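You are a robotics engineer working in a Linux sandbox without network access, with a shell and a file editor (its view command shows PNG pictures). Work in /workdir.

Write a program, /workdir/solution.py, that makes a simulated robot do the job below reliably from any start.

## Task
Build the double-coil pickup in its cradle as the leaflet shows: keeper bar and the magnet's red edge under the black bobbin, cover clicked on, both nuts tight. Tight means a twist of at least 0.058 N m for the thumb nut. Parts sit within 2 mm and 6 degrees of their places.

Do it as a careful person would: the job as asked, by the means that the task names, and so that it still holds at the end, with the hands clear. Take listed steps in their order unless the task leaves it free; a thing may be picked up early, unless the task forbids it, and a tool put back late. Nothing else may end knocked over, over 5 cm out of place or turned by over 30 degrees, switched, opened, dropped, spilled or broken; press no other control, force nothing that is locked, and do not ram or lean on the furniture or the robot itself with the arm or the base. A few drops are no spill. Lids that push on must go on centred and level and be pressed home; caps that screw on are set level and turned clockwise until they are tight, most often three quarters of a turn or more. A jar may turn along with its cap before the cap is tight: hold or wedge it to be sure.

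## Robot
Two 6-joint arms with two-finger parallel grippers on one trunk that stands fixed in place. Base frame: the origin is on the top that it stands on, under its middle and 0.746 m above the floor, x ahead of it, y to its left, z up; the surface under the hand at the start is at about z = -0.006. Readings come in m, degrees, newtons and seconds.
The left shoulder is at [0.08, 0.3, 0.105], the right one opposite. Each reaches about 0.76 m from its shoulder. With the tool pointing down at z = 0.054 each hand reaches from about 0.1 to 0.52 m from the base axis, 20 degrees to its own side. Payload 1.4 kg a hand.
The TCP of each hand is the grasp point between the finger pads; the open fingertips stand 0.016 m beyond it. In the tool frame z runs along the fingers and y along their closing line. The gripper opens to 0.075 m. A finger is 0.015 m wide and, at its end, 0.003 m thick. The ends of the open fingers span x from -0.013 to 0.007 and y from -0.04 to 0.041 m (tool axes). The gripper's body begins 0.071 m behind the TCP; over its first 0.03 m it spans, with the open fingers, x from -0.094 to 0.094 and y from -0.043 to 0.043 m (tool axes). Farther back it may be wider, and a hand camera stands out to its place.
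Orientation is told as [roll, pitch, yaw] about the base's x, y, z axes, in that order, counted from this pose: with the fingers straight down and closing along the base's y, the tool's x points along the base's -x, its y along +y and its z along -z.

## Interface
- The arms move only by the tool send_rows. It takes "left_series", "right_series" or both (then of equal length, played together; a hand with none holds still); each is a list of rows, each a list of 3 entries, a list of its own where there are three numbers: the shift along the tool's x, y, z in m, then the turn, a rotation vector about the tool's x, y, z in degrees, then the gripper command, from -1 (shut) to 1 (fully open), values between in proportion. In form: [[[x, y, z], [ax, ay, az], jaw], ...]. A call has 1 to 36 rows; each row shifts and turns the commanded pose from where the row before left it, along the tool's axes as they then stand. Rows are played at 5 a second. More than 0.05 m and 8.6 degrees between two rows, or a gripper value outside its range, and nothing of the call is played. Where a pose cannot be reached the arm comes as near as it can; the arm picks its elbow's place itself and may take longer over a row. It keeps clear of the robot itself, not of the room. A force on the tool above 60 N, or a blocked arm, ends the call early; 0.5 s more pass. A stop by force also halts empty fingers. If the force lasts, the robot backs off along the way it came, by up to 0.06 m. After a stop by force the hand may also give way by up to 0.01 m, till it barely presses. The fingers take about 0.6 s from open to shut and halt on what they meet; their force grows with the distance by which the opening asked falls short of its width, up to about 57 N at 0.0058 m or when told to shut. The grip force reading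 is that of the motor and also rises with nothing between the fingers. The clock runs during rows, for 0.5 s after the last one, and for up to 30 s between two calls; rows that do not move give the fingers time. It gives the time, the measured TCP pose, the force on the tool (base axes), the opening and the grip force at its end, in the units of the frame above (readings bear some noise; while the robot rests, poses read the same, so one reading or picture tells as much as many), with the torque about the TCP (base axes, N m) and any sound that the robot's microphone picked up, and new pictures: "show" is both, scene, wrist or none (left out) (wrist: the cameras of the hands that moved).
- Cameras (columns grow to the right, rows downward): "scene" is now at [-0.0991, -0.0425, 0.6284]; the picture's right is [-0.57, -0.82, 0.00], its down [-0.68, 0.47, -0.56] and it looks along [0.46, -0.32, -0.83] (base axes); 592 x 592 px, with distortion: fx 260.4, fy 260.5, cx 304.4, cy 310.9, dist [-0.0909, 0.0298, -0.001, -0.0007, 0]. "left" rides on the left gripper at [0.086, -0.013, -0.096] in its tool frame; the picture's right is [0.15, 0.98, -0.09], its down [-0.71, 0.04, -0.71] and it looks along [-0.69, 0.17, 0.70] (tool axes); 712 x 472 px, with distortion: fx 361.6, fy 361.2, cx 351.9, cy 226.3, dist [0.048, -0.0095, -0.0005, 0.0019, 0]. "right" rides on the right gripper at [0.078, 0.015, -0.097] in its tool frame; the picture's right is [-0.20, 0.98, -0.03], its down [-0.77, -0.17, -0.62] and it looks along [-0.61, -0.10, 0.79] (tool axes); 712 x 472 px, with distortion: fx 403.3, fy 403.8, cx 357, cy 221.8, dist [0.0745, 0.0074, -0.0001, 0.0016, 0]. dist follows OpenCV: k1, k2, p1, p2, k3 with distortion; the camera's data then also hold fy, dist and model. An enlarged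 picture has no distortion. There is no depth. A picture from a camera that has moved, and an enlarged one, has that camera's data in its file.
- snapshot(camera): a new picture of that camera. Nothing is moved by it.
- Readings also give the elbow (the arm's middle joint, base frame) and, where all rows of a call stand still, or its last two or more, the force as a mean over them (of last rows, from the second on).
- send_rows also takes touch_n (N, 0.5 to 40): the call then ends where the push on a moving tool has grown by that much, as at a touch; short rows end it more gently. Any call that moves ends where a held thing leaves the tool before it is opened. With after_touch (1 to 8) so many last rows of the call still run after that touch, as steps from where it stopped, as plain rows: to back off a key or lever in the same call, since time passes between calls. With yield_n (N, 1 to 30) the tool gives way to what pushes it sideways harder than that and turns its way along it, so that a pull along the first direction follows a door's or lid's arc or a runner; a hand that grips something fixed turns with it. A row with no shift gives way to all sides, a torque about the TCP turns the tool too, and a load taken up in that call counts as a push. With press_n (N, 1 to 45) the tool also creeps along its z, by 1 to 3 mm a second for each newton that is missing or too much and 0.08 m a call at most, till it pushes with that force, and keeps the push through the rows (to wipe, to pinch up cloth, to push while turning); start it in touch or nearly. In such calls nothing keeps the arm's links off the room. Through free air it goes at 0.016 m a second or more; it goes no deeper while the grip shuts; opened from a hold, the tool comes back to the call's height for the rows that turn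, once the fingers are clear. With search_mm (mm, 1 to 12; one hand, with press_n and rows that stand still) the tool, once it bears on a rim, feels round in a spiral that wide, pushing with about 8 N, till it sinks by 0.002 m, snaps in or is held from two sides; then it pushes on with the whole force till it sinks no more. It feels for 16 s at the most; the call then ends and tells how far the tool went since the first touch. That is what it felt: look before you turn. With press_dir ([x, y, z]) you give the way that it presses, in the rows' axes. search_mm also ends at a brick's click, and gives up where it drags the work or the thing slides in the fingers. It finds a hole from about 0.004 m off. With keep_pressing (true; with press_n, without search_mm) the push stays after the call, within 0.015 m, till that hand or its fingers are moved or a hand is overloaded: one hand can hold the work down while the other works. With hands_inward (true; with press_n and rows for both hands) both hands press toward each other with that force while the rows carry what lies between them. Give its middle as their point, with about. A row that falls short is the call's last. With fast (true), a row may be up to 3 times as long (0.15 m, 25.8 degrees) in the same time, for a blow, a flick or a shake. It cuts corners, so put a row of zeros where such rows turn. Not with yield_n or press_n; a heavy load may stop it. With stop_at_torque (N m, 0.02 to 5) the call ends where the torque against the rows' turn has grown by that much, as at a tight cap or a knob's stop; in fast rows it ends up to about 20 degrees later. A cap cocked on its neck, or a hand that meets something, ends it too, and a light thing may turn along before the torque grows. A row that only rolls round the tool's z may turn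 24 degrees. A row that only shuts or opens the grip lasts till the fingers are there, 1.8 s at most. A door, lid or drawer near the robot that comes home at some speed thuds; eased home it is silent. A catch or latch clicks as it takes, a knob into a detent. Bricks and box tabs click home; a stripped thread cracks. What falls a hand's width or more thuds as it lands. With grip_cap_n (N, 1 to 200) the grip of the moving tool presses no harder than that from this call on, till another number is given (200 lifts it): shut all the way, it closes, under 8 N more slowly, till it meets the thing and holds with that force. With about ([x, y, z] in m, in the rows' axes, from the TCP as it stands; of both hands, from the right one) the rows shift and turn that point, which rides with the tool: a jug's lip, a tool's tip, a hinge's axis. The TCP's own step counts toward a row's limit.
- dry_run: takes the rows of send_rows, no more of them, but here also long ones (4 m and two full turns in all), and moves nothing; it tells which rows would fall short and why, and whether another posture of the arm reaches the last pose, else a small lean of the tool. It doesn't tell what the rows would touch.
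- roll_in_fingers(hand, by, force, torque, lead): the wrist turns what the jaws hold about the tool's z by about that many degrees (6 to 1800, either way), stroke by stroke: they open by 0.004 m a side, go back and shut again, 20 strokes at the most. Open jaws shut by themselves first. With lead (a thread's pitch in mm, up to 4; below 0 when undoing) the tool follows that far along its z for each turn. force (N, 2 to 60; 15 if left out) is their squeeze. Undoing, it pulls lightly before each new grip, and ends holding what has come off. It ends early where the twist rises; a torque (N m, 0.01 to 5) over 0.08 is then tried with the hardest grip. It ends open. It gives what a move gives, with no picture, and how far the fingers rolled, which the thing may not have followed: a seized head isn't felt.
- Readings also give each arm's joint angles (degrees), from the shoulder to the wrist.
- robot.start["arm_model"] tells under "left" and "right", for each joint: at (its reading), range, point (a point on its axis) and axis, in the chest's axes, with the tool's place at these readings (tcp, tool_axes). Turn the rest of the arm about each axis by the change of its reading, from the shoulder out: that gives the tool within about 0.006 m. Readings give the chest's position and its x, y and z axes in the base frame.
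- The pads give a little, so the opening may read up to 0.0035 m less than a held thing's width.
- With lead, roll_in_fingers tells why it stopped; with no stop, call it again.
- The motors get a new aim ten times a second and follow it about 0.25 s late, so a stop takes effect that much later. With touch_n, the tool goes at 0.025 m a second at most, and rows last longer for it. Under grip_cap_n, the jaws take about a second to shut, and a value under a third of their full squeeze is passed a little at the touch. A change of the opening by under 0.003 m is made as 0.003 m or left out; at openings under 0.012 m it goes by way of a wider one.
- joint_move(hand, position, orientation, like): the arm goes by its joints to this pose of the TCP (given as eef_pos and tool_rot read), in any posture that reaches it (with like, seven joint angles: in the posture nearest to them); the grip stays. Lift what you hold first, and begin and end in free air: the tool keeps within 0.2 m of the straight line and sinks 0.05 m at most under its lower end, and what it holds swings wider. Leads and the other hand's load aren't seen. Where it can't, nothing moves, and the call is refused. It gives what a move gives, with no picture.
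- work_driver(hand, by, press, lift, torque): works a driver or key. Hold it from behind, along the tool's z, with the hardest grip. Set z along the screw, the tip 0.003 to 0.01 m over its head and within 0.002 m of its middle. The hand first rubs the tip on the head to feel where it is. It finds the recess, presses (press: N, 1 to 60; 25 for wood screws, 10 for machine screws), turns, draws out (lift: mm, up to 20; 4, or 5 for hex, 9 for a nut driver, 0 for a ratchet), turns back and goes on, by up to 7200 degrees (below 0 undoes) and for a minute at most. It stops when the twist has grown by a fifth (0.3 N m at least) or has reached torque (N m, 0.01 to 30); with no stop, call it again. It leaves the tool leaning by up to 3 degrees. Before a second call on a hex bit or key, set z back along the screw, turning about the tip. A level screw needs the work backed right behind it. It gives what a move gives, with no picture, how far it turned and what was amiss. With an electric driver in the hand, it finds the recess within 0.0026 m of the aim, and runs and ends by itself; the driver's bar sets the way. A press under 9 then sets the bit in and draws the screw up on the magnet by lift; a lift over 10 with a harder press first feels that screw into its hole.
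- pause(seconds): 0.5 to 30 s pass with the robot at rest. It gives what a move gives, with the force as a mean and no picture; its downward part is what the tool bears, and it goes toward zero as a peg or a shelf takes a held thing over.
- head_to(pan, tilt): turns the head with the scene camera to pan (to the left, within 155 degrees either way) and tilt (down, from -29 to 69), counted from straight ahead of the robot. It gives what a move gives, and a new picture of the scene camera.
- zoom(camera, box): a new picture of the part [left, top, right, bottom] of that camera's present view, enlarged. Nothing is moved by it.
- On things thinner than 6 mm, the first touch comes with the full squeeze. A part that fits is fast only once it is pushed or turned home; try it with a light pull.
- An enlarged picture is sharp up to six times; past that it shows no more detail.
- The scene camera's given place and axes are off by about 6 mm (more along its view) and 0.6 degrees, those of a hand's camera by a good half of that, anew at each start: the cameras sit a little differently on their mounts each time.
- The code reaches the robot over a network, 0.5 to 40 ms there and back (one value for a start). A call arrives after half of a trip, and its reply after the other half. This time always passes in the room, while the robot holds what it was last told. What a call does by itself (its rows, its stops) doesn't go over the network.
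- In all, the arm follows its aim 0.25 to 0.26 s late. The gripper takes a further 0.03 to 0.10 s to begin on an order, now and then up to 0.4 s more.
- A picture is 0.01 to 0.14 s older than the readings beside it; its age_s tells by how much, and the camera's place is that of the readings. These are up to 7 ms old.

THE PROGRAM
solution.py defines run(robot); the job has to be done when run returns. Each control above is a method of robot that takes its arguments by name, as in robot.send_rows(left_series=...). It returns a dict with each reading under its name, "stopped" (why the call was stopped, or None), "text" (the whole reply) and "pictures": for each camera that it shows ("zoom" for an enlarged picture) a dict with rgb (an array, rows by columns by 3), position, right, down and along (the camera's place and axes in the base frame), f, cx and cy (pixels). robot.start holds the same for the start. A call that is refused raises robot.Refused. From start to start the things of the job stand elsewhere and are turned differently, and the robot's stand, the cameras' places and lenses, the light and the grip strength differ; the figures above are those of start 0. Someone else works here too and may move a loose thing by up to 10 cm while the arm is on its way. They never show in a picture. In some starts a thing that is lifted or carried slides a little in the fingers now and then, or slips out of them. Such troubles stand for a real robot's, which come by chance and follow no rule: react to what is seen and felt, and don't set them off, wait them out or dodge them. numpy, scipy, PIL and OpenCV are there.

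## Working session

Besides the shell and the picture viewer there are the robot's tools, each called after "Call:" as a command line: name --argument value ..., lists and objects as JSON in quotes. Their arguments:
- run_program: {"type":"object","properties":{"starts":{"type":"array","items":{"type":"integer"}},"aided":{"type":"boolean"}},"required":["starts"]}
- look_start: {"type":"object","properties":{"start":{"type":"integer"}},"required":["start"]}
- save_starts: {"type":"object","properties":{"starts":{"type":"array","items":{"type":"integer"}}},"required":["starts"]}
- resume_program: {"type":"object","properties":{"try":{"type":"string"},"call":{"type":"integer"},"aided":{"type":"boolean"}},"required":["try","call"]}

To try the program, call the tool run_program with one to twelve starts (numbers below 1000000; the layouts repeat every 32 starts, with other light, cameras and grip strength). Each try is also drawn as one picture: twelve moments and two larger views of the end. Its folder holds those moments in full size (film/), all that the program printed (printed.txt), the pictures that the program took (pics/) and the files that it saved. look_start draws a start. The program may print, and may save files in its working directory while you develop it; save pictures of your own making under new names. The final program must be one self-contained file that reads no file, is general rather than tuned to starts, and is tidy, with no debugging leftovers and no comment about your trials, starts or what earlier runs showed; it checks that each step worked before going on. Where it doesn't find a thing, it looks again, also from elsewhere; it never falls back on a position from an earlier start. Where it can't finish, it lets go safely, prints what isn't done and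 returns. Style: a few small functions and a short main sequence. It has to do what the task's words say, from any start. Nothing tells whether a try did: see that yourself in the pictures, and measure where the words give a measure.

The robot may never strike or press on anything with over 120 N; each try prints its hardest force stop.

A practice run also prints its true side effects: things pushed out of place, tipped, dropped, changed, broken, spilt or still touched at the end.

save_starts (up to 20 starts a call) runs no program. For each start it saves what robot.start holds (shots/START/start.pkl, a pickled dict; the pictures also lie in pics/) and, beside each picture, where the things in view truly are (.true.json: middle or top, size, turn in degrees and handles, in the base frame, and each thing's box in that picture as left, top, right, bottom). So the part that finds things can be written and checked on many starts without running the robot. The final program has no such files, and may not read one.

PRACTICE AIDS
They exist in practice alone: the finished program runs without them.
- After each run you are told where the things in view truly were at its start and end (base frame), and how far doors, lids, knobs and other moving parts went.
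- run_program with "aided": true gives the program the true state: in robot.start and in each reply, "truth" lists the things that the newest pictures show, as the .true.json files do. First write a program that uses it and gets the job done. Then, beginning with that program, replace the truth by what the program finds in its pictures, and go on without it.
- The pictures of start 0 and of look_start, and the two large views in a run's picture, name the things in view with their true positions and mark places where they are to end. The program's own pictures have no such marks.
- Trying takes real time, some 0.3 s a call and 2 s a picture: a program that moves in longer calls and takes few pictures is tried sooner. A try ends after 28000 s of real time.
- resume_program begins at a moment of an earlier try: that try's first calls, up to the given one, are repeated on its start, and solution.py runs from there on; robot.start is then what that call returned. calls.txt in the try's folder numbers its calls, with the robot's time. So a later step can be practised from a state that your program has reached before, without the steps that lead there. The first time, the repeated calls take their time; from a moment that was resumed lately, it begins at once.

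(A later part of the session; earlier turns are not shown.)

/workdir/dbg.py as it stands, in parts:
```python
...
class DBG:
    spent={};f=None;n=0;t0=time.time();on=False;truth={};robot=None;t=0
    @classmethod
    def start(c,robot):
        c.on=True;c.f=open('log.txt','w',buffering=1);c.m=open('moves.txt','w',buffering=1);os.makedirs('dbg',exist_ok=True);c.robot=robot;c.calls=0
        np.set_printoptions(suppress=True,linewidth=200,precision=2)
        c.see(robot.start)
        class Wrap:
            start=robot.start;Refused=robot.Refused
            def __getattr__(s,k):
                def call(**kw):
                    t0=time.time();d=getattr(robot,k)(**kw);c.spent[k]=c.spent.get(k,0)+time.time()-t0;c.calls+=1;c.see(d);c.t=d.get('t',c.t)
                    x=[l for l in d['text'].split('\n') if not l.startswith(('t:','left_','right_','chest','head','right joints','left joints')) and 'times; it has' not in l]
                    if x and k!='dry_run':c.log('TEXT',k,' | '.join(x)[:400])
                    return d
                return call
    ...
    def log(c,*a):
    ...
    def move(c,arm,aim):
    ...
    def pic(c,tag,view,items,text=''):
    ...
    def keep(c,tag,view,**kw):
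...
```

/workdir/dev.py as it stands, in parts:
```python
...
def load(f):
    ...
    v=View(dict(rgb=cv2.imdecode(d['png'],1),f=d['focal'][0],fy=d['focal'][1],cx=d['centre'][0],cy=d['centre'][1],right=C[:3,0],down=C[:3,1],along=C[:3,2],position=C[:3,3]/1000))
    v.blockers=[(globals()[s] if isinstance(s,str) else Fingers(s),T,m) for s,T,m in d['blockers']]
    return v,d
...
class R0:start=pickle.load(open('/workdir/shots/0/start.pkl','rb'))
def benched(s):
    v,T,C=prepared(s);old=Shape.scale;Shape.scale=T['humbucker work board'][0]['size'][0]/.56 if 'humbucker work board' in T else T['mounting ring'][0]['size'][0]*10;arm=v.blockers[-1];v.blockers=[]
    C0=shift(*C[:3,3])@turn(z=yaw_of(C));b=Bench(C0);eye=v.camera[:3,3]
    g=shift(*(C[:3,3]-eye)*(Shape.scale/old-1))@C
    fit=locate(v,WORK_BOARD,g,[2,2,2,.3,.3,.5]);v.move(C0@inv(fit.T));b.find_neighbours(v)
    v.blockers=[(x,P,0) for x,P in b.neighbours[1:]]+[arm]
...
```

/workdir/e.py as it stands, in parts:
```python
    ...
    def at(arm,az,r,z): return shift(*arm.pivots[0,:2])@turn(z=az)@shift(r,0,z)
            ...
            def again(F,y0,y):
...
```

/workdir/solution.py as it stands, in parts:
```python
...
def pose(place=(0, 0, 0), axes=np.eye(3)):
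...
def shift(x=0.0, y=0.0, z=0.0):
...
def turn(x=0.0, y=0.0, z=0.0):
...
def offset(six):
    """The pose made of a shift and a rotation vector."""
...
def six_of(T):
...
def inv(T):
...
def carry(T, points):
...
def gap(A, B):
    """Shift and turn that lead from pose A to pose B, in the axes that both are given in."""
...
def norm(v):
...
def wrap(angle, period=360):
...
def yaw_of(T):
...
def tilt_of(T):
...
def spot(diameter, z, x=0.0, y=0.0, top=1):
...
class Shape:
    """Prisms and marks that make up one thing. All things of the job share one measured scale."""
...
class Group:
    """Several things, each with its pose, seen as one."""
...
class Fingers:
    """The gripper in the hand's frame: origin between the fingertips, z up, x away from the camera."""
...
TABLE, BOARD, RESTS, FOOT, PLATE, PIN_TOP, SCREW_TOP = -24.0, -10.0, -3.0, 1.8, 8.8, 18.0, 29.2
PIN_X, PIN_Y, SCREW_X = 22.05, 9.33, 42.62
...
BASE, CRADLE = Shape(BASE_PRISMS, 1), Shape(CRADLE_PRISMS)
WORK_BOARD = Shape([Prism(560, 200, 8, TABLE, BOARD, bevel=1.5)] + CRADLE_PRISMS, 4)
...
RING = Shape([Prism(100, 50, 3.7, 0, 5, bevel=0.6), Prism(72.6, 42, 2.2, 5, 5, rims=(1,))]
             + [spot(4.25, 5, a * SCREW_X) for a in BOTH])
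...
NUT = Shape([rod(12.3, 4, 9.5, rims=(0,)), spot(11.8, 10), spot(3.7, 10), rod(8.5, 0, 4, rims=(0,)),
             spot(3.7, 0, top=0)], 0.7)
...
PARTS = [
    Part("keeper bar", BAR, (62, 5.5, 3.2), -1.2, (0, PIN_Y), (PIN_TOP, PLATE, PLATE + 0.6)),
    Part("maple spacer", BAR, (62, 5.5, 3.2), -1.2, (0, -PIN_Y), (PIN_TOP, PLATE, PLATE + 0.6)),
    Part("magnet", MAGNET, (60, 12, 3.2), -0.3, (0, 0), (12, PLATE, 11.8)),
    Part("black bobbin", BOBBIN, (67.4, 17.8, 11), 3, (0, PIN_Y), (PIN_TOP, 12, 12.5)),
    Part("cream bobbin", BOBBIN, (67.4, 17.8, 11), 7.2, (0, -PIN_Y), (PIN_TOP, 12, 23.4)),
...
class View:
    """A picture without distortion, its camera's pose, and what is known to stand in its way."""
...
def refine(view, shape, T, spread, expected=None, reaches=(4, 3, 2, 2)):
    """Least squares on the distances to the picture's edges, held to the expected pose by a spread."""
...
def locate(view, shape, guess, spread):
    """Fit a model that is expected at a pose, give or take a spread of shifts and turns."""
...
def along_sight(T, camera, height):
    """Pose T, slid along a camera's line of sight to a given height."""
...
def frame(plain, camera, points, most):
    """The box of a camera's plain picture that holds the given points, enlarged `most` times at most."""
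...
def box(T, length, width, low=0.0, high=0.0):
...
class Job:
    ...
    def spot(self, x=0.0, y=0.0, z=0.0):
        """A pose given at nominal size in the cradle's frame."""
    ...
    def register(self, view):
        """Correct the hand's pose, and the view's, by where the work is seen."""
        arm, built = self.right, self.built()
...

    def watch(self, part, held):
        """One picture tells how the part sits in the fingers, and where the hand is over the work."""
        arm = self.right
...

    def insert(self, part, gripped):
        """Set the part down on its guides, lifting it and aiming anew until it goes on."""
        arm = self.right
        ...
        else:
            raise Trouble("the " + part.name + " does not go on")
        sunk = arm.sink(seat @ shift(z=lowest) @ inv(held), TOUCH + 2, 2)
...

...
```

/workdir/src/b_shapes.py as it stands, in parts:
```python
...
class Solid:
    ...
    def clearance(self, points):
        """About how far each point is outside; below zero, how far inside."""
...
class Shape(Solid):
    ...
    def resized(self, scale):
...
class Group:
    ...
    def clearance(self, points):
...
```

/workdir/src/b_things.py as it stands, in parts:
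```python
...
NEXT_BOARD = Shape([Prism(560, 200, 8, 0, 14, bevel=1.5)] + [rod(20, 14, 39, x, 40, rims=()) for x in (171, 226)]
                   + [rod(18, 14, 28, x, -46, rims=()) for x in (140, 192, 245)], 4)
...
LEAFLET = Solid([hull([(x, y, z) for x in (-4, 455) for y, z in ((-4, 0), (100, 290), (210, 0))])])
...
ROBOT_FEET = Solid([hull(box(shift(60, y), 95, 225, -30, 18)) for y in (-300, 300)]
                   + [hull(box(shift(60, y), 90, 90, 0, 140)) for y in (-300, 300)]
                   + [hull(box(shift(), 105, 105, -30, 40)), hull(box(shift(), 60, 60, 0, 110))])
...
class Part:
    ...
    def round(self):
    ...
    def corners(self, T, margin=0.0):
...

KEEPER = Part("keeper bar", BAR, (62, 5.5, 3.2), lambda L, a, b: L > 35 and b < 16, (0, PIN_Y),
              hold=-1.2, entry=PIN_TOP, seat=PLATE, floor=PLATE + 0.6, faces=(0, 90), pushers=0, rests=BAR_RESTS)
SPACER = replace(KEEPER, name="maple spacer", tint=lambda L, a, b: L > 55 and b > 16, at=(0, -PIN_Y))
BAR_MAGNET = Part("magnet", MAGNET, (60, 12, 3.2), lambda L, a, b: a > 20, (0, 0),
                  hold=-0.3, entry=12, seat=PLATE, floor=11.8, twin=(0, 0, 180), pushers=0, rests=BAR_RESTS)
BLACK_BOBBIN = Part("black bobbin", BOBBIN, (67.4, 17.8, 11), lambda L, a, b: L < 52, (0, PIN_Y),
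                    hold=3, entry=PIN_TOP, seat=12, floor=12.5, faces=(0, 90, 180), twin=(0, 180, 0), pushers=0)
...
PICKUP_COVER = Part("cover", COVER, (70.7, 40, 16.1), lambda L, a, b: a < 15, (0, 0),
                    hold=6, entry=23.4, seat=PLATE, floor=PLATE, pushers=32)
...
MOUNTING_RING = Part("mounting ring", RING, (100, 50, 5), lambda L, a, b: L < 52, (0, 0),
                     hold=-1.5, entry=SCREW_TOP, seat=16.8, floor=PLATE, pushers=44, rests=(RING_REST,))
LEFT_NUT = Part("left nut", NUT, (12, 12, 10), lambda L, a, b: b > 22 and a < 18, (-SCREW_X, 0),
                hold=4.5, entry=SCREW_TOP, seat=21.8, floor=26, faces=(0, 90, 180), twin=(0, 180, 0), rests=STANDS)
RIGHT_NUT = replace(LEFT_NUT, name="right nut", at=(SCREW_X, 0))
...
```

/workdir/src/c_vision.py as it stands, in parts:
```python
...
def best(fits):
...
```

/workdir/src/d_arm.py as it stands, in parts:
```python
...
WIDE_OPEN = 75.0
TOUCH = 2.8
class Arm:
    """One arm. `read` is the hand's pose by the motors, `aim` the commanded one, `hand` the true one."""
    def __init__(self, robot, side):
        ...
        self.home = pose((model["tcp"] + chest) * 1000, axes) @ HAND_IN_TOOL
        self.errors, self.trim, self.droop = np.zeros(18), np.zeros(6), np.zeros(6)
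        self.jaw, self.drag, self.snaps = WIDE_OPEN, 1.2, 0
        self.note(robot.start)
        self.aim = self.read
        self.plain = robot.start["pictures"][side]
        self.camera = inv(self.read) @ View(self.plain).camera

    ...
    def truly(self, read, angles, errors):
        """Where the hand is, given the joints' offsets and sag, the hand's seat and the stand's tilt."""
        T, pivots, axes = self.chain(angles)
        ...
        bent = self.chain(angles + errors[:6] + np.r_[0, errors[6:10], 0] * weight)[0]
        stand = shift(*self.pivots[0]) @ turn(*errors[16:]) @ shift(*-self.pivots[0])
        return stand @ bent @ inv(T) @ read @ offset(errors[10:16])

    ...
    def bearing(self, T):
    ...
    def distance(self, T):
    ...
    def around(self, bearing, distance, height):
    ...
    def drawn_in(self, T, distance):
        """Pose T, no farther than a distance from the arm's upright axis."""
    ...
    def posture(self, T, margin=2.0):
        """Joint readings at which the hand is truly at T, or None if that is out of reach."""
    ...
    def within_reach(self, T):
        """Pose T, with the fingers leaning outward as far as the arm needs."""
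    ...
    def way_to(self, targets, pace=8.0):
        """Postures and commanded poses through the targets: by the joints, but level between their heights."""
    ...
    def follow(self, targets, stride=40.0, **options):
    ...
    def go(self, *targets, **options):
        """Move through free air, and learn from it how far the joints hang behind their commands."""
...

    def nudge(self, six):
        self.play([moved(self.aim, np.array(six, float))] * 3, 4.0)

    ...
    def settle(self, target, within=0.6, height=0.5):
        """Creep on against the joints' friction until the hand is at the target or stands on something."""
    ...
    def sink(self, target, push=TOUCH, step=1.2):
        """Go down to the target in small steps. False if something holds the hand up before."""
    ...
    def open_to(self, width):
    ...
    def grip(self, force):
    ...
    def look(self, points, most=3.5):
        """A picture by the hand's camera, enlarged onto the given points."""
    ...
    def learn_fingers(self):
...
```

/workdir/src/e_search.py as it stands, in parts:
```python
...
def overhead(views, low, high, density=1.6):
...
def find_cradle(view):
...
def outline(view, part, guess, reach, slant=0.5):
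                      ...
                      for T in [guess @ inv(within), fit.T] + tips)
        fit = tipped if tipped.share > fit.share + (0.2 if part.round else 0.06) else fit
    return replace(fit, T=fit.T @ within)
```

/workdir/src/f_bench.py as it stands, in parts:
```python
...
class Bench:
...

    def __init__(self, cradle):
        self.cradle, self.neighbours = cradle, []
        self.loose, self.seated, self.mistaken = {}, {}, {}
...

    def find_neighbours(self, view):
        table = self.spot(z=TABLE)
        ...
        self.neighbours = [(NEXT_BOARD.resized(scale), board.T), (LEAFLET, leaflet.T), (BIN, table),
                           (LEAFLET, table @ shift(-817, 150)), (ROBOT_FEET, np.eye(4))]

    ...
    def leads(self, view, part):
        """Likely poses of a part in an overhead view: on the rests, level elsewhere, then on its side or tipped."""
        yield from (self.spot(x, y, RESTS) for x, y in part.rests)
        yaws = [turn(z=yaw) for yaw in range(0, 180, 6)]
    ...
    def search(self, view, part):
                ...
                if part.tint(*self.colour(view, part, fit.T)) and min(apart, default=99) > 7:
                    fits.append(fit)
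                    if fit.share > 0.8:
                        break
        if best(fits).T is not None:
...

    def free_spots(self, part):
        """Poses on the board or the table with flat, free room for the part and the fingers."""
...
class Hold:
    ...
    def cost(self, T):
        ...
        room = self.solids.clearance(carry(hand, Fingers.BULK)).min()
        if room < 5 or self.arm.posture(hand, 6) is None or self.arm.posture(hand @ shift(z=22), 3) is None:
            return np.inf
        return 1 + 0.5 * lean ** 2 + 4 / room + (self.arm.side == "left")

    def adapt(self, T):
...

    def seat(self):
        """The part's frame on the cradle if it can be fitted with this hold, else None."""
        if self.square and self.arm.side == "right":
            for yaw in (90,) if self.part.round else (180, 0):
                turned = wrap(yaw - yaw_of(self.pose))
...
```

View /workdir/tmp/a.png

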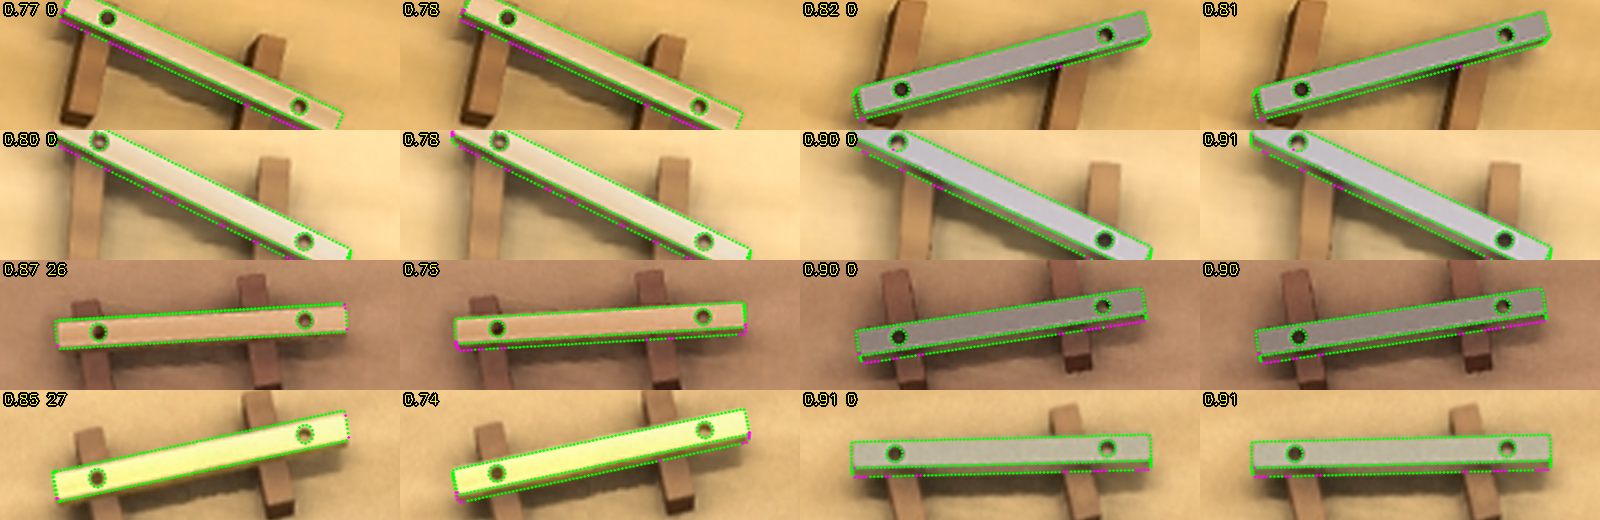

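```bash
cd /workdir && python3 - <<'E'
def sub(p,*pairs):
    s=open(p).read()
    for a,b in pairs:
        assert s.count(a)==1,(p,a,s.count(a));s=s.replace(a,b)
    open(p,'w').write(s)
open('sub.py','w').write('''def sub(p,*pairs):
    p='/workdir/src/'+p+'.py' if '.' not in p else p
    s=open(p).read()
    for a,b in pairs:
        assert s.count(a)==1,(p,a,s.count(a));s=s.replace(a,b)
    open(p,'w').write(s)
def swap(p,start,end,new):
    p='/workdir/src/'+p+'.py' if '.' not in p else p
    s=open(p).read();assert s.count(start)==1,(start,s.count(start));a=s.index(start);b=s.index(end,a+1) if end else len(s)
    open(p,'w').write(s[:a]+new+s[b:])
''')
from sub import *
sub('e_search',("(0.2 if part.round else 0.06)","(0.2 if part.size[1] < 13 else 0.06)"))
sub('b_things',("lambda L, a, b: L > 35 and b < 16, (0, PIN_Y)","lambda L, a, b: L > 35 and a < 20, (0, PIN_Y)"),(' tint=lambda L, a, b: L > 55 and b > 16,',''),
 ('(67.4, 17.8, 11), lambda L, a, b: L < 52','(67.4, 17.8, 11), lambda L, a, b: L < 46'))
sub('f_bench',("yield from (self.spot(x, y, RESTS) for x, y in part.rests)","yield from (self.spot(x, y, RESTS, yaw) for yaw in (0, -12, 12, -24, 24) for x, y in part.rests)"),
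 ("""                    fits.append(fit)
                    if fit.share > 0.8:
""","""                    beyond_board = norm(np.maximum(np.abs((inv(self.cradle) @ fit.T)[:2, 3]) - (300, 120), 0))
                    fits.append(replace(fit, share=fit.share - beyond_board / 2000))
                    if fits[-1].share > (0.7 if k < 5 * len(part.rests) else 0.8):
"""),
 ("    def free_spots(","""    def tell_bars_apart(self, view):
        \"\"\"Of the two like bars, the yellower one is the maple spacer.\"\"\"
        self.loose[KEEPER], self.loose[SPACER] = sorted((self.loose[KEEPER], self.loose[SPACER]),
                                                        key=lambda T: self.colour(view, KEEPER, T)[2])

    def free_spots("""),
 ("""        if room < 5 or self.arm.posture(hand, 6) is None or self.arm.posture(hand @ shift(z=22), 3) is None:
            return np.inf
        return 1 + 0.5 * lean ** 2 + 4 / room + (self.arm.side == "left")
""","""        angles = self.arm.posture(hand, 6) if room > 5 else None
        if angles is None or self.arm.posture(hand @ shift(z=22), 3) is None:
            return np.inf
        return 1 + 0.5 * lean ** 2 + (angles[5] / 250) ** 2 + 4 / room + (self.arm.side == "left")
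"""),
 ("    def seat(self):",'''    def above(self, T, opening, least):
        """The hand's pose on its way down to the part, as low as fingers so wide open have room."""
        hands = [T @ self.pose @ shift(z=z) for z in range(least, 60, 3)]
        skin = Fingers(opening).skin
        return next((hand for hand in hands if self.solids.clearance(carry(hand, skin)).min() > 4), hands[-1])

    def seat(self):'''),
 ("(90,) if self.part.round else (180, 0):","(90,) if self.part.round else (self.bench.facing, self.bench.facing + 180):"),
 ("    def __init__(self, cradle):\n        self.cradle, self.neighbours = cradle, []","    def __init__(self, cradle, facing):\n        self.cradle, self.facing, self.neighbours = cradle, facing, []"),
 ("def find_neighbours(self, view):","def find_neighbours(self, view, robot_base):"),("(ROBOT_FEET, np.eye(4))]","(ROBOT_FEET, robot_base)]"))
sub('dev.py',("b=Bench(C0)","b=Bench(C0,180)"),("b.find_neighbours(v)","b.find_neighbours(v,C0@inv(fit.T))"))
sub('d_arm',("np.zeros(18), np","np.zeros(21), np"),("the hand's seat and the stand's tilt","the hand's seat and the stand's pose"),
 ("stand = shift(*self.pivots[0]) @ turn(*errors[16:])","stand = shift(*self.pivots[0] + errors[18:21]) @ turn(*errors[16:18])"),
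 ("        self.jaw, self.drag, self.snaps = WIDE_OPEN, 1.2, 0\n","        self.jaw, self.drag, self.snaps, self.sights = WIDE_OPEN, 1.2, 0, []\n"))
open('src/d_arm.py','a').write('''
    def learn_errors(self, cradle, touching=False):
        """Look at the cradle, and fit the arm's errors and the things' scale to all such looks so far."""
        view, fits = self.look(box(cradle, *np.array([145, 85]) + 50 / (1 + len(self.sights)) ** 2, -10, 20)), []
        for width in np.array([1, 1.5, 2, 3, 3, 3]) * (1 if len(self.sights) < 3 else 0.5):
            rough = locate(view, CRADLE, cradle, width * np.array([7, 7, 5, 1.5, 1.5, 2]), 1000)
            fits.append(refine(view, CRADLE, rough.T, [10] * 6))
            if fits[-1].share > 0.6:
                break
        fit = best(fits)
        DBG.pic('sight', view, [(CRADLE, fit.T)], '%.2f' % fit.share); DBG.keep('sight', view, guess=cradle); DBG.log('sight', np.array([f.share for f in fits]), fit.count, six_of(inv(cradle) @ fit.T).round(1))  #D
        if fit.share < 0.4 or fit.count < 200:
            return
        if touching:
            fit = locate(view, BASE, fit.T, [0.5, 0.5, 0.1, 0.05, 0.05, 0.5])
        seen = inv(view.camera) @ fit.T
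        self.sights.append((self.read, self.angles, pose(seen[:3, 3] / Shape.scale, seen[:3, :3]), touching))
        doubts = np.r_[3, 2, 2, 2, 2, 3, 0.5, 0.5, 2, 1.5, 1, 1, 1, 0.25, 0.25, 0.25, 1, 1, 20, 20, 20]

        def misfit(x):
            rows = [x[:21] / doubts, [(x[21] - Shape.scale) / (0.03 if self.side == "right" else 0.0001)]]
            for read, angles, seen, touch in self.sights:
                in_hand = self.camera @ pose(seen[:3, 3] * x[21], seen[:3, :3])
                rows.append(gap(cradle, self.truly(read, angles, x) @ in_hand) / [0.5, 0.5, 0.3, 0.15, 0.15, 0.2])
                rows.append([touch * (inv(in_hand)[2, 3] - PLATE * x[21]) / 0.1])
            return np.concatenate(rows)

        x = least_squares(misfit, np.r_[self.errors, Shape.scale], x_scale="jac", max_nfev=12).x
        self.errors, Shape.scale = x[:21], x[21]
        DBG.log('  cost', np.sum(misfit(x) ** 2) / 2, 'scale %.4f' % x[21], x[:21].round(1) if touching else '')  #D
''')
E
cat > src/g_job.py <<'E'


# ---------------------------------------------------------------- getting about

class Worker:
    """Moves the arms about the bench, finds the parts and takes them."""

    PARKING = {"right": (-110, 400, 130), "left": (25, 210, 130)}

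    def __init__(self, robot):
        self.robot = robot
        self.right, self.left = self.arms = Arm(robot, "right"), Arm(robot, "left")
        self.bench = self.robot_base = self.busy = self.hold = self.held = None

    def park(self, arm):
        stops = [arm.around(*self.PARKING[arm.side])]
        stops.insert(0, arm.drawn_in(stops[0], 230))
        drawn = arm.around(arm.bearing(arm.hand), 230, 130)
        arm.go(*(self.route(arm, drawn) if self.bench else [drawn]), *stops)
        self.busy = None

    def route(self, arm, target):
        """Stops that lead up and over everything, with the arm drawn in where something tall is in the way."""
        def stops(distance):
            tops = [arm.drawn_in(shift(z=max(0.0, clear - T[2, 3])) @ T, distance) for T in ends]
            return [arm.within_reach(T) for T in (ends[0], *tops, ends[1])]

        def room(stops):
            bulk = [carry(arm.truly(aim, angles, arm.errors), Fingers.BULK) for angles, aim in arm.way_to(stops)]
            return min(8.0, round(self.bench.solids().clearance(np.vstack(bulk)).min()))

        clear, ends = self.bench.spot(z=SCREW_TOP)[2, 3] + 28, [arm.hand @ shift(z=10), target]
        return max(map(stops, (np.inf, 300, 230, 180) if self.busy else (230, 180)), key=room)

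    def travel(self, arm, target, run_in=20.0):
        """Cross over to the target, and come in along the fingers."""
        if self.busy not in (arm, None):
            self.park(self.busy)
        stops, self.busy = self.route(arm, target @ shift(z=run_in)), arm
        arm.go(*stops)
        arm.run_in(target)

    def survey(self):
        """The whole table, by the head's camera."""
        if self.busy:
            self.park(self.busy)
        plain = self.robot.snapshot(camera="scene")["pictures"]["scene"]
        boxes = [frame(plain, View(plain).camera, box(shift(x, y), 280, 250), 6)
                 for x in (130, 400) for y in (-600, -360, -120, 120)]
        tiles = [View(self.robot.zoom(camera="scene", box=corners)["pictures"]["zoom"]) for corners in boxes]
        return overhead(tiles, (-40, -730), (570, 290))

    def aligned(self, view):
        view.blockers = [(arm.bulk(), np.eye(4), 0) for arm in self.arms]
        view.move(self.robot_base)
        if not self.bench.neighbours:
            self.bench.find_neighbours(view, self.robot_base)
        view.blockers += [(shape, T, -4) for shape, T in self.bench.neighbours if shape in (LEAFLET, ROBOT_FEET)]
        return view

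    def look_round(self):
        """Overhead views of the table: by the head's camera, then by the hand's from several places."""
        yield self.aligned(self.survey())
        arm = self.right
        for x, y in ((x, y) for y in (-30, -170) for x in (0, 140, 280, -140, -280)):
            place = self.bench.spot(x, y, 65)
            self.travel(arm, arm.around(arm.bearing(place), np.clip(arm.distance(place), 160, 400), place[2, 3]), 5)
            close, middle = arm.look(box(arm.hand, 400, 400), 1), arm.hand[:2, 3]
            view = overhead([close], middle - 170, middle + 170)
            view.blockers = close.blockers + [(shape, T, 0) for shape, T in self.bench.neighbours[1:]]
            yield view

    def calibrate(self, arm):
        """Learn the arm's errors by looking at the cradle from several postures."""
        side = self.bench.spot(z=PLATE, yaw=self.bench.facing)
        ahead = shift(*side[:3, 3]) @ turn(z=arm.bearing(side))
        across = ahead @ turn(z=-72 if self.bench.facing else 72)
        self.travel(arm, arm.drawn_in(ahead @ shift(z=70), 380))
        arm.learn_fingers()
        arm.learn_errors(self.bench.cradle)
        for stop in (across @ shift(-15, 0, 50), across @ shift(-100, 0, 55), ahead @ shift(50, 0, 70) @ turn(x=18),
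                     ahead @ shift(-30, 0, 45) @ turn(-15, -15), side @ shift(-90, 0, 55), side @ shift(-10, 0, 35)):
            stop = arm.drawn_in(stop, 380)
            room = self.bench.solids().clearance(carry(stop, Fingers.BULK)).min()
            if arm.distance(stop) > 110 and arm.posture(stop) is not None and room > 10:
                arm.go(stop)
                arm.learn_errors(self.bench.cradle)
        if len(arm.sights) < 3:
            raise Trouble("the hand's camera does not make out the cradle")

    def feel_scale(self):
        """Touch the base plate: its true distance from the camera tells the size of all things."""
        arm, bench = self.right, self.bench
        arm.open_to(30)
        arm.go(bench.spot(z=PLATE + 30, yaw=bench.facing))
        arm.run_in(bench.spot(z=PLATE + 7, yaw=bench.facing))
        arm.learn_errors(bench.cradle)
        if not arm.sink(bench.spot(z=PLATE - 8, yaw=bench.facing), TOUCH + 2):
            arm.learn_errors(bench.cradle, touching=True)
        arm.camera = turn(*arm.errors[13:16]) @ arm.camera
        arm.errors[13:16] = 0
        arm.go(arm.hand @ shift(z=30))

    def get_ready(self):
        """Find the cradle, learn the right arm's errors on it, and note where the parts lie."""
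        for arm in self.arms:
            self.park(arm)
        for pan in (-20, -35, -5):
            self.robot.head_to(pan=pan, tilt=58)
            view = self.survey()
            fit, scale = find_cradle(view)
            DBG.log('cradle', fit.share, scale, six_of(fit.T)); DBG.keep('scene', view)  #D
            if fit.share > 0.4:
                break
        else:
            raise Trouble("the cradle is not to be seen")
        facing = 180 * (abs(wrap(yaw_of(fit.T) + 180 - self.right.bearing(fit.T))) < 106)
        self.bench, Shape.scale = Bench(shift(*fit.T[:3, 3]) @ turn(z=yaw_of(fit.T)), facing), scale
        self.bench.find_neighbours(view, np.eye(4))
        self.calibrate(self.right)
        self.feel_scale()
        guess = shift(*gap(view.camera, fit.T)[:3] * (Shape.scale / scale - 1)) @ fit.T
        fit = best(locate(view, WORK_BOARD, guess, [2, 2, 2, 0.3, 0.3, 0.5]) for _ in range(3))
        self.robot_base, self.bench.neighbours = self.bench.cradle @ inv(fit.T), []
        DBG.log('board', fit.share, six_of(self.robot_base))  #D
        view = self.aligned(view)
        view.blockers = view.blockers[2:]
        for part in PARTS:
            self.bench.search(view, part)
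        DBG.pic('parts', view, [(p.shape, T) for p, T in self.bench.loose.items()] + [(WORK_BOARD, self.bench.cradle)])  #D
        if KEEPER in self.bench.loose and SPACER in self.bench.loose:
            self.bench.tell_bars_apart(view)

    def find(self, part):
        for view in self.look_round():
            self.bench.search(view, part)
            if part not in self.bench.loose and self.bench.mistaken.pop(part, None):
                self.bench.search(view, part)
            DBG.pic('find', view, [(p.shape, T) for p, T in self.bench.loose.items()]); DBG.keep('find', view, bench=DBG.bench(self.bench))  #D
            if part in self.bench.loose:
                return
        raise Trouble("the " + part.name + " is not to be seen")

    def hover(self, hold):
        """Look at the part from close by. True if it lies as expected."""
        arm, part, bench = hold.arm, hold.part, self.bench
        expected = bench.loose[part]
        if not arm.sights:
            self.calibrate(arm)
        arm.trim, arm.jaw = np.zeros(6), WIDE_OPEN
        self.travel(arm, hold.above(expected, WIDE_OPEN, 24))
        view = arm.look(part.corners(expected, 18), 5)
        fit = bench.identify(view, part, expected, 4)
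        if fit.share < 0.55:
            fit = best([fit, bench.identify(view, part, expected, 10)])
        change = gap(expected @ part.middle, fit.T @ part.middle)
        DBG.log('hover', part.name, fit.share, change.round(1), 'tilt', tilt_of(fit.T)); DBG.pic('hover', view, [(part.shape, fit.T)], '%.2f' % fit.share); DBG.keep('hover', view, guess=expected, part=part.name, bench=DBG.bench(bench))  #D
        if fit.share < 0.45:
            bench.mistaken.setdefault(part, []).append(bench.loose.pop(part))
            return False
        alike = norm(change[:3]) < 12 and norm(change[3:5] if part.round else change[3:]) < 8
        bench.loose[part] = along_sight(fit.T, view.camera, expected[2, 3]) if alike and part.round else fit.T
        return alike

    def measure(self, arm, part, guess):
        view = arm.look(part.corners(guess, 6), 5)
        slant = 0.3 if abs(guess[2, 2]) > 0.999 else 1.5
        fit = locate(view, part.shape, guess, [1.5, 1.5, 1.5, slant, slant, 1])
        DBG.log('measure', part.name, fit.share, six_of(inv(guess) @ fit.T), 'z', (inv(self.bench.cradle) @ fit.T)[2, 3] / Shape.scale); DBG.pic('measure', view, [(part.shape, fit.T)], '%.2f' % fit.share); DBG.keep('measure', view, guess=guess, part=part.name, fit=fit.T)  #D
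        if fit.share < 0.35:
            raise Trouble("the " + part.name + " has moved")
        return along_sight(fit.T, view.camera, guess[2, 3]) if part.round else fit.T

    def pick(self, hold):
        """Grip the part. A small one's height is felt, since a picture tells it poorly."""
        arm, part, T = hold.arm, hold.part, self.bench.loose[hold.part]
        arm.jaw = min(WIDE_OPEN, hold.width + 30)
        arm.run_in(hold.above(T, arm.jaw, 8))
        T = self.measure(arm, part, T)
        arm.open_to(hold.width + hold.spare)
        if part.round and T[2, 2] > 0.99:
            if not arm.sink(T @ hold.pose @ shift(z=-25), step=2.5):
                arm.trim[2] -= np.clip(hold.solids.clearance(carry(arm.hand, Fingers(arm.jaw).skin)).min(), -3, 3)
            DBG.log('ground', arm.trim[2], arm.push)  #D
            arm.go(T @ hold.pose @ shift(z=4), stride=8)
            T = self.measure(arm, part, T)
        grasp = T @ hold.pose
        arm.sink(grasp, step=3)
        arm.settle(grasp, 1.0, 0.8)
        for attempt in range(5):
            if attempt:
                arm.open_to(hold.width + hold.spare)
                arm.nudge([0, 0, np.clip(gap(arm.hand, grasp)[2], -2, 2), 0, 0, 0])
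            arm.grip(25)
            miss = six_of(inv(grasp) @ arm.hand)
            DBG.log('gripped', arm.opening, hold.width, miss, arm.push)  #D
            if abs(miss[2]) < (0.6 if hold.square and part.floor - part.hold > part.entry - 3 else 1.5):
                break
        if not -3 < arm.opening - hold.width < 1.2:
            raise Trouble("the fingers missed the " + part.name)
        del self.bench.loose[part]
        self.hold, self.held = hold, inv(hold.pose @ offset(miss * [1, 0, 1, 0, 1, 0]))

    def release(self, arm):
        self.hold = None
        arm.open_to(arm.opening + 8)
        arm.go(arm.within_reach(arm.hand @ shift(z=20)), stride=8)

    def lay_down(self, let_go, resting):
        arm, part = self.hold.arm, self.hold.part
        hand = let_go @ inv(self.held)
        self.travel(arm, shift(z=12) @ hand, 10)
        arm.sink(shift(z=-8) @ hand, step=2)
        DBG.log('laid', gap(hand, arm.hand).round(1), arm.push)  #D
        self.bench.loose[part] = resting
        self.release(arm)

    def fetch(self, part, tried):
        """Take the part in a hold that can fit it, laying it down and taking it anew where needed."""
        for _ in range(12):
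            if part not in self.bench.loose:
                self.find(part)
            holds, k, lay_down = plan(self.bench, self.arms, part, tried)
            DBG.log('PLAN', part.name, k, holds[k].arm.side, six_of(holds[k].pose).round(), 'spare', holds[k].spare, 'lean', tilt_of(self.bench.loose[part] @ holds[k].pose), lay_down and six_of(inv(self.bench.cradle) @ lay_down[0]).round())  #D
            if self.hover(holds[k]):
                tried[k] += 1
                self.pick(holds[k])
                tried.clear()
                if lay_down is None:
                    return
                self.lay_down(*lay_down)
        raise Trouble("the " + part.name + " cannot be taken")
E
cat > src/h_build.py <<'E'


# ---------------------------------------------------------------- building

class Builder(Worker):
    """Fits the parts onto the base plate."""

    def register(self, view):
        """Correct the hand's pose, and the view's, by where the work is seen."""
        arm, built, cradle = self.right, self.bench.built(), self.bench.cradle
        view.move(arm.truly(arm.read, arm.angles, arm.errors) @ inv(arm.hand))
        fit = locate(view, built, cradle, [1.2, 1.2, 0.4, 0.15, 0.15, 0.5])
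        DBG.pic('work', view, [(built, fit.T)] + [b[:2] for b in view.blockers[1:]], '%.2f' % fit.share)  #D
        view.move(cradle @ inv(fit.T))
        arm.trim = gap(arm.truly(arm.read, arm.angles, arm.errors), view.camera @ inv(arm.camera))
        return fit

    def watch(self, part):
        """One picture tells how the part sits in the fingers, and where the hand is over the work."""
        arm = self.right
        view = arm.look(np.vstack([box(self.bench.cradle, 104, 50, 0, 25), part.corners(arm.hand @ self.held, 2)]))
        DBG.keep('watch', view, part=part.name, hand=arm.hand, held=self.held, bench=DBG.bench(self.bench))  #D
        own = locate(view, part.shape, arm.hand @ self.held, [1, 0.3, 0.5, 0.4, 1, 0.4])
        slid = locate(view, Group([(part.shape, self.held)]), arm.hand, [4, 0.3, 3, 0.5, 8, 0.5], 1000)
        if slid.share > own.share + 0.15:
            DBG.log('SLID', own.share, slid.share, six_of(inv(arm.hand) @ slid.T))  #D
            own = replace(slid, T=slid.T @ self.held)
            self.held = inv(arm.hand) @ own.T
        held = inv(arm.hand) @ own.T
        view.blockers.append((part.shape, own.T, 0.8))
        fit = self.register(view)
        DBG.log('watch', own.share, slid.share, 'held', six_of(inv(self.held) @ held).round(1), fit.share, fit.count, 'trim', arm.trim[:3].round(1), 'off', six_of(inv(self.hold.seat()) @ arm.hand @ held).round(1), 'F', arm.push)  #D
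        if arm.opening < self.hold.width - 3.5:
            raise Trouble("the " + part.name + " has left the fingers")
        return held

    def insert(self, part):
        """Set the part down on its guides, lifting it and aiming anew until it goes on."""
        arm, seat, entry = self.right, self.hold.seat(), part.entry * Shape.scale
        self.travel(arm, seat @ shift(z=entry + 8) @ inv(self.held))
        for k in range(20):
            held = self.watch(part)
            lowest = max(part.seat * Shape.scale, part.floor * Shape.scale + held[2, 3])
            x, y, z = (inv(seat) @ arm.hand @ held)[:3, 3]
            if (z < entry - 1.3 and norm([x, y]) < 1.5) or (z < lowest + 0.6 and norm([x / 2, y]) < 0.4):
                break
            aim = seat @ shift(*carry(turn(z=137.5 * k), [0.3 * np.sqrt(max(0, k - 2)), 0, 0]))
            arm.settle(aim @ shift(z=max(entry, lowest) + 1.7) @ inv(held), 0.5, 0.9)
            if k:
                arm.sink(aim @ shift(z=entry - 2.5) @ inv(held))
        else:
            raise Trouble("the " + part.name + " does not go on")
        sunk = arm.sink(seat @ shift(z=lowest) @ inv(held), TOUCH + 2, 2)
        DBG.log('SUNK', part.name, sunk, 'pecks', k); self.watch(part)  #D
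        if part.shape is NUT:
            self.stroke(part, -100, arm.hand[2, 3] - 2)
        self.release(arm)

    def inspect(self, part):
        """The part's pose on the work, or None if it isn't seen there."""
        arm, bench = self.right, self.bench
        arm.jaw = WIDE_OPEN
        arm.go(bench.spot(z=44, yaw=90 if part.round else bench.facing))
        view, seat = arm.look(box(bench.cradle, 112, 60, 0, 30)), bench.spot(*part.at, part.seat)
        DBG.keep('inspect', view, part=part.name, bench=DBG.bench(bench))  #D
        view.blockers.append((part.shape, seat, 1.0))
        self.register(view)
        view.blockers[-1] = (bench.built(), bench.cradle, -0.5)
        fit = best(locate(view, part.shape, seat @ shift(z=z), [0.7, 0.7, 1.5, 2, 2, 1]) for z in (0, 3))
        DBG.log('INSPECT', part.name, fit.share, fit.count, six_of(inv(seat) @ fit.T), bench.colour(view, part, fit.T).round()); DBG.pic('inspect', view, [(part.shape, fit.T)], '%.2f' % fit.share)  #D
        return fit.T if fit.share > 0.3 else None

    def press(self, part, force, along=0.0):
        arm = self.right
        top = self.bench.spot(part.at[0] + along, part.at[1], part.seat + part.size[2], self.bench.facing)
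        arm.open_to(part.pushers * Shape.scale)
        arm.run_in(top @ shift(z=10))
        arm.settle(top @ shift(z=8), 0.7, 1.5)
        arm.sink(top @ shift(z=-3), step=2)
        arm.sink(top @ shift(z=-12), force, 4)
        DBG.log('pressed', arm.push, arm.snaps)  #D
        arm.follow([top @ shift(z=15)], stride=8)

    def press_home(self, part):
        """Check that the part is in its place, pressing it down while it stands high."""
        seat, snaps = self.bench.spot(*part.at, part.seat), self.right.snaps
        for along in (0, -15, 15, None):
            T = self.inspect(part)
            if T is None:
                raise Trouble("the " + part.name + " is not on its place")
            miss = six_of(inv(seat) @ T)
            down = miss[2] < (6 if part.shape is NUT else 1.2) and norm(miss[3:5]) < 4
            if down and (part is not PICKUP_COVER or self.right.snaps > snaps):
                self.bench.seated[part] = seat @ offset(miss * [1, 1, 0, 0, 0, 1] * (part is not PICKUP_COVER))
                return
            if along is None or part.pushers is None:
                break
            self.press(part, (50 if along else 42) if part is PICKUP_COVER else 8, along)
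        self.bench.loose[part] = T
        raise Trouble("the " + part.name + " does not go down")

    def mount(self, part):
        """Fetch and fit a part; after a mishap, free the fingers and begin again."""
        tried = Counter()
        for attempts_left in range(5, -1, -1):
            try:
                self.fetch(part, tried)
                self.insert(part)
                return self.press_home(part)
            except Trouble as trouble:
                DBG.log('TROUBLE', trouble)  #D
                self.free_fingers()
                if not attempts_left:
                    raise trouble

    def free_fingers(self):
        """Lay what is still held on a free spot, or else open and draw back."""
        arm = self.busy
        if self.hold and arm.opening > self.hold.width - 3.5:
            part = self.hold.part
            spots = sorted(self.bench.free_spots(part), key=lambda spot: abs(arm.distance(spot) - 280))
            pairs = [pair for spot in spots[:3] for pair in lay_downs(part, spot)]
            self.lay_down(*min(pairs, key=lambda pair: self.hold.cost(pair[0])))
        elif arm:
            self.release(arm)

    def stroke(self, nut, roll, height, pace=15):
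        """Turn the hand about the nut's screw till the wrist has that roll."""
        arm = self.right
        axis = shift(*self.bench.spot(*nut.at)[:2, 3], height)
        start = wrap(yaw_of(arm.hand) - arm.bearing(axis))
        yaws = arm.bearing(axis) + np.linspace(start, roll, int(abs(roll - start) / pace) + 2)
        arm.follow([axis @ turn(z=yaw) for yaw in yaws[1:]], fast=True)
        return axis @ turn(z=yaws[-1])

    def nut_gap(self, nut):
        """How far the nut stands over the ring."""
        ring = self.bench.seated[MOUNTING_RING]
        view, above = self.right.look(box(self.bench.spot(*nut.at), 30, 30, 15, 35), 6), inv(ring) @ self.bench.seated[nut]
        DBG.keep('nut', view, part=nut.name, bench=DBG.bench(self.bench))  #D
        view.blockers.append((NUT, ring @ above @ shift(z=1), 2.5))
        seat = locate(view, RING, ring, [1.2, 1.2, 0.3, 0.1, 0.1, 0.5]).T @ shift(*np.r_[nut.at, 5] * Shape.scale)
        view.blockers.pop()
        fit = locate(view, NUT, seat @ shift(z=1), [0.4, 0.4, 2, 0.1, 0.1, 0.1])
        seen, eye = (carry(inv(seat), T[:3, 3]) for T in (fit.T, view.camera))
        DBG.pic('nut', view, [(NUT, fit.T), (RING, seat @ inv(shift(*np.r_[nut.at, 5] * Shape.scale)))], '%.2f' % fit.share)  #D
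        return seen[2] - eye[2] * (seen[:2] @ eye[:2]) / (eye[:2] @ eye[:2])

    def tighten(self, nut):
        """Turn the nut clockwise, stroke by stroke, until it stands still on the ring and the pads slip on it."""
        arm, gaps = self.right, []
        height = self.bench.spot(z=nut.floor)[2, 3]
        arm.jaw = 22
        self.travel(arm, self.bench.spot(*nut.at, 40, 90), 5)
        arm.run_in(self.bench.spot(*nut.at, nut.floor + 2, 90))
        for _ in range(30):
            start = self.stroke(nut, 100, height + 1, 20)
            gaps.append(self.nut_gap(nut))
            DBG.log('gap', gaps[-1], DBG.nut(self.bench, nut), six_of(inv(self.bench.spot(*nut.at)) @ arm.hand)[:3].round(1))  #D
            if len(gaps) > 5 and np.median(gaps[-6:-3]) < min(0.9, np.median(gaps[-3:]) + 0.25):
                return self.release(arm)
            arm.settle(start @ shift(z=-1), 1.2, 1.2)
            arm.grip(20 if gaps[-1] > 0.7 else 32)
            self.stroke(nut, -100, arm.hand[2, 3] - 2)
            arm.open_to(22)
        raise Trouble("the " + nut.name + " does not come down")
E
cat > src/i_run.py <<'E'


def run(robot):
    builder = Builder(robot)
    to_do = [("fit", builder.mount, part) for part in PARTS]
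    to_do += [("tighten", builder.tighten, nut) for nut in (RIGHT_NUT, LEFT_NUT)]
    try:
        builder.get_ready()
        while to_do:
            _, step, part = to_do[0]
            step(part)
            to_do.pop(0)
    except (Trouble, robot.Refused) as trouble:
        print(f"Stopped: {trouble}. Not done:", ", ".join(f"{verb} the {part.name}" for verb, _, part in to_do))
        builder.free_fingers()
    if builder.busy:
        builder.park(builder.busy)
E
python3 - <<'E'
from sub import *
sub('d_arm',("    def nudge(self, six):",'''    def run_in(self, target):
        """Come down slowly through free air, and note what the joints' friction reads as."""
        self.go(self.within_reach(target), stride=7)
        self.drag = np.clip(self.push + self.drag, 1.2, 8)
        self.push = self.reply[self.side + "_contact_force"][2] - self.drag

    def nudge(self, six):'''))
swap('dbg.py',"    @classmethod\n    def name(c,s):",None,'''    @classmethod
    def name(c,s):
        return s.half*2 if isinstance(s,Fingers) else ([k for k,v in globals().items() if v is s]+[None])[0]
    @classmethod
    def bench(c,b):
        return dict(cradle=b.cradle,facing=b.facing,loose={p.name:T for p,T in b.loose.items()},seated={p.name:T for p,T in b.seated.items()},
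                    neighbours=[(c.name(s) or s.scale,T) for s,T in b.neighbours])
    @classmethod
    def nut(c,b,nut):
        if 'thumb nut' not in c.truth:return ''
        t=min(c.truth['thumb nut'],key=lambda t:norm(np.array(t['centre'][:2])*1000-b.spot(*nut.at)[:2,3]))
        return t['foot_top_z'][0],t['yaw']
''')
sub('dev.py',("for s,T,m in d['blockers']]","for s,T,m in d['blockers'] if s is not None]\n    if 'bench' in d:d['bench']=unbench(d['bench'])\n    if 'part' in d:d['part']=BY[d['part']]"))
open('dev.py','a').write('''BY={p.name:p for p in PARTS}
def unbench(d):
    b=Bench(d['cradle'],d['facing']);b.loose={BY[n]:T for n,T in d['loose'].items()};b.seated={BY[n]:T for n,T in d['seated'].items()}
    b.neighbours=[(globals()[s] if isinstance(s,str) else NEXT_BOARD.resized(s),T) for s,T in d['neighbours']];return b
def rundir(s):return sorted(glob.glob(f'/workdir/runs/*_start{s}'))[-1]
''')
open('e.py','w').write('''_run=run
def run(robot):
    import traceback
    try:_run(DBG.start(robot))
    except Exception:DBG.log('CRASH',traceback.format_exc());print(traceback.format_exc()[-600:])
    DBG.log('spent',{k:round(v) for k,v in DBG.spent.items()},time.time()-DBG.t0)
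''')
E
cat mont.py; python3 build.py dev e.py; python3 -m pyflakes solution.py 2>&1 | head; cat > t4.py <<'E'
from dev import *
for s in [int(a) for a in sys.argv[1:]]:
    v,T,b=benched(s);b.loose={BY[n]:P for n,P in pickle.load(open(f'tmp/loose{s}.pkl','rb')).items()};arms=[Arm(R0,'right'),Arm(R0,'left')]
    b.facing=180*(abs(wrap(yaw_of(b.cradle)+180-arms[0].bearing(b.cradle)))<106)
    for p in PARTS:
        if p not in b.loose:continue
        t=time.time();out=[];P0=b.loose[p]
        try:
            for i in range(5):
                holds,k,lay=plan(b,arms,p,Counter());h=holds[k]
                out.append('%s%d lean %.0f sp %d'%(h.arm.side[0],k,tilt_of(b.loose[p]@h.pose),h.spare)+('' if lay is None else ' -> %s tilt %.0f lean %.0f'%((inv(b.cradle)@lay[0])[:2,3].round(),tilt_of(lay[0]),tilt_of(lay[0]@h.pose))))
                if lay is None:break
                b.loose[p]=lay[1]
        except Trouble as e:out.append(str(e))
        del b.loose[p]
        if len(out)>1 or 'no way' in out[0] or 'sp 10' not in out[0]:print(s,p.name,P0[:2,3].round(),'tilt %.0f'%tilt_of(P0),'%.1fs'%(time.time()-t),' | '.join(out),flush=True)
E
export OMP_NUM_THREADS=1 OPENBLAS_NUM_THREADS=1; A="32 33 34 35 37 43 44"; B="45 46 48 49 50 56 62"; ( (python3 t2.py $A; python3 t4.py $A) > tmp/o1 2>&1 & (python3 t2.py $B; python3 t4.py $B) > tmp/o2 2>&1; wait); cat tmp/o1 tmp/o2 | sed 's/[a-z ]* MISSING/M/g'
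```

```text
import sys
from PIL import Image
def mont(files,out,cols=3,scale=1):
    ims=[Image.open(f).convert('RGB') if isinstance(f,str) else Image.fromarray(f) for f in files]
    w=max(i.width for i in ims);h=max(i.height for i in ims)
    rows=(len(ims)+cols-1)//cols
    W=Image.new('RGB',(w*cols,h*rows))
    for i,m in enumerate(ims): W.paste(m,((i%cols)*w,(i//cols)*h))
    if scale!=1: W=W.resize((int(W.width*scale),int(W.height*scale)),Image.LANCZOS)
    W.save(out)
if __name__=='__main__':
    mont(sys.argv[4:],sys.argv[1],int(sys.argv[2]),float(sys.argv[3]))
1546 lines
python3.13: No module named pyflakes
32 35M |M |M |M |M
33 34s keeper bar [-52.   8.   0.] tilt 0/0 | maple spacer [ 52. -10.  -0.] tilt 0/0 |M |M |M |M |M
34 34s black bobbin [  1. -10.   9.] tilt 99/90
35 46s maple spacer [253.  23. -13.] tilt 44/0 | black bobbin [-5.  1.  3.] tilt 153/180
37 45s keeper bar [-58.  11.   0.] tilt 0/0 | maple spacer [ 59. -11.  -0.] tilt 0/0 | cover [-7.  4. 10.] tilt 0/0 |M |M |M |M |M
43 33s keeper bar [-55. -13.  -0.] tilt 0/0 | maple spacer [59. 14. -0.] tilt 0/0 | black bobbin [ 1. -1.  4.] tilt 88/90
44 27M |M
34 black bobbin [389. -28.] tilt 99 26.7s r23 lean 18 sp 10 -> [-213.  -15.] tilt 90 lean 36 | r49 lean 36 sp 10 -> [-216.  -21.] tilt 18 lean 36 | r0 lean 0 sp 10
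Traceback (most recent call last):
  File "/workdir/t4.py", line 10, in <module>
    holds,k,lay=plan(b,arms,p,Counter());h=holds[k]
                ~~~~^^^^^^^^^^^^^^^^^^^^
  File "/workdir/src/f_bench.py", line 194, in plan
    T, holds = bench.loose[part], holds_of(bench, arms, part)
                                  ~~~~~~~~^^^^^^^^^^^^^^^^^^^
  File "/workdir/src/f_bench.py", line 177, in holds_of
    holds = [Hold(bench, arm, part, attitude @ turn(z=way))
             ~~~~^^^^^^^^^^^^^^^^^^^^^^^^^^^^^^^^^^^^^^^^^^
  File "/workdir/src/f_bench.py", line 122, in __init__
    top = min(z[side * y > np.max(side * y) - 0.15].max() for side in BOTH)
  File "/workdir/src/f_bench.py", line 122, in <genexpr>
    top = min(z[side * y > np.max(side * y) - 0.15].max() for side in BOTH)
                           ~~~~~~^^^^^^^^^^
ValueError: zero-size array to reduction operation maximum which has no identity
45 32M | left sleeve [ 4. -2. -0.] tilt 0/0 |M | left nut [4. 0. 0.] tilt 0/0 | right nut [4. 0. 0.] tilt 0/0
46 38s keeper bar [-47. -11.  -0.] tilt 0/0 | maple spacer [46. 11.  0.] tilt 0/0
48 31s keeper bar [-62.   8.  -1.] tilt 0/0 | maple spacer [63. -8. -1.] tilt 0/0 |M
49 28s keeper bar [-56.  17.   0.] tilt 0/0 | maple spacer [ 55. -17.  -0.] tilt 0/0 |M |M |M |M |M
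50 25s keeper bar [-58.  -2.   0.] tilt 0/0 | maple spacer [61.  2.  0.] tilt 0/0 | cream bobbin [2. 1. 0.] tilt 12/19
56 42s cream bobbin [-6. -2.  8.] tilt 90/90
62 27s black bobbin [ 4.  1. -1.] tilt 0/0 | cream bobbin [2. 3. 1.] tilt 6/0 | cover [-1.  3.  4.] tilt 7/0
Traceback (most recent call last):
  File "/workdir/t4.py", line 10, in <module>
    holds,k,lay=plan(b,arms,p,Counter());h=holds[k]
                ~~~~^^^^^^^^^^^^^^^^^^^^
  File "/workdir/src/f_bench.py", line 194, in plan
    T, holds = bench.loose[part], holds_of(bench, arms, part)
                                  ~~~~~~~~^^^^^^^^^^^^^^^^^^^
  File "/workdir/src/f_bench.py", line 177, in holds_of
    holds = [Hold(bench, arm, part, attitude @ turn(z=way))
             ~~~~^^^^^^^^^^^^^^^^^^^^^^^^^^^^^^^^^^^^^^^^^^
  File "/workdir/src/f_bench.py", line 122, in __init__
    top = min(z[side * y > np.max(side * y) - 0.15].max() for side in BOTH)
  File "/workdir/src/f_bench.py", line 122, in <genexpr>
    top = min(z[side * y > np.max(side * y) - 0.15].max() for side in BOTH)
                           ~~~~~~^^^^^^^^^^
ValueError: zero-size array to reduction operation maximum which has no identity
```

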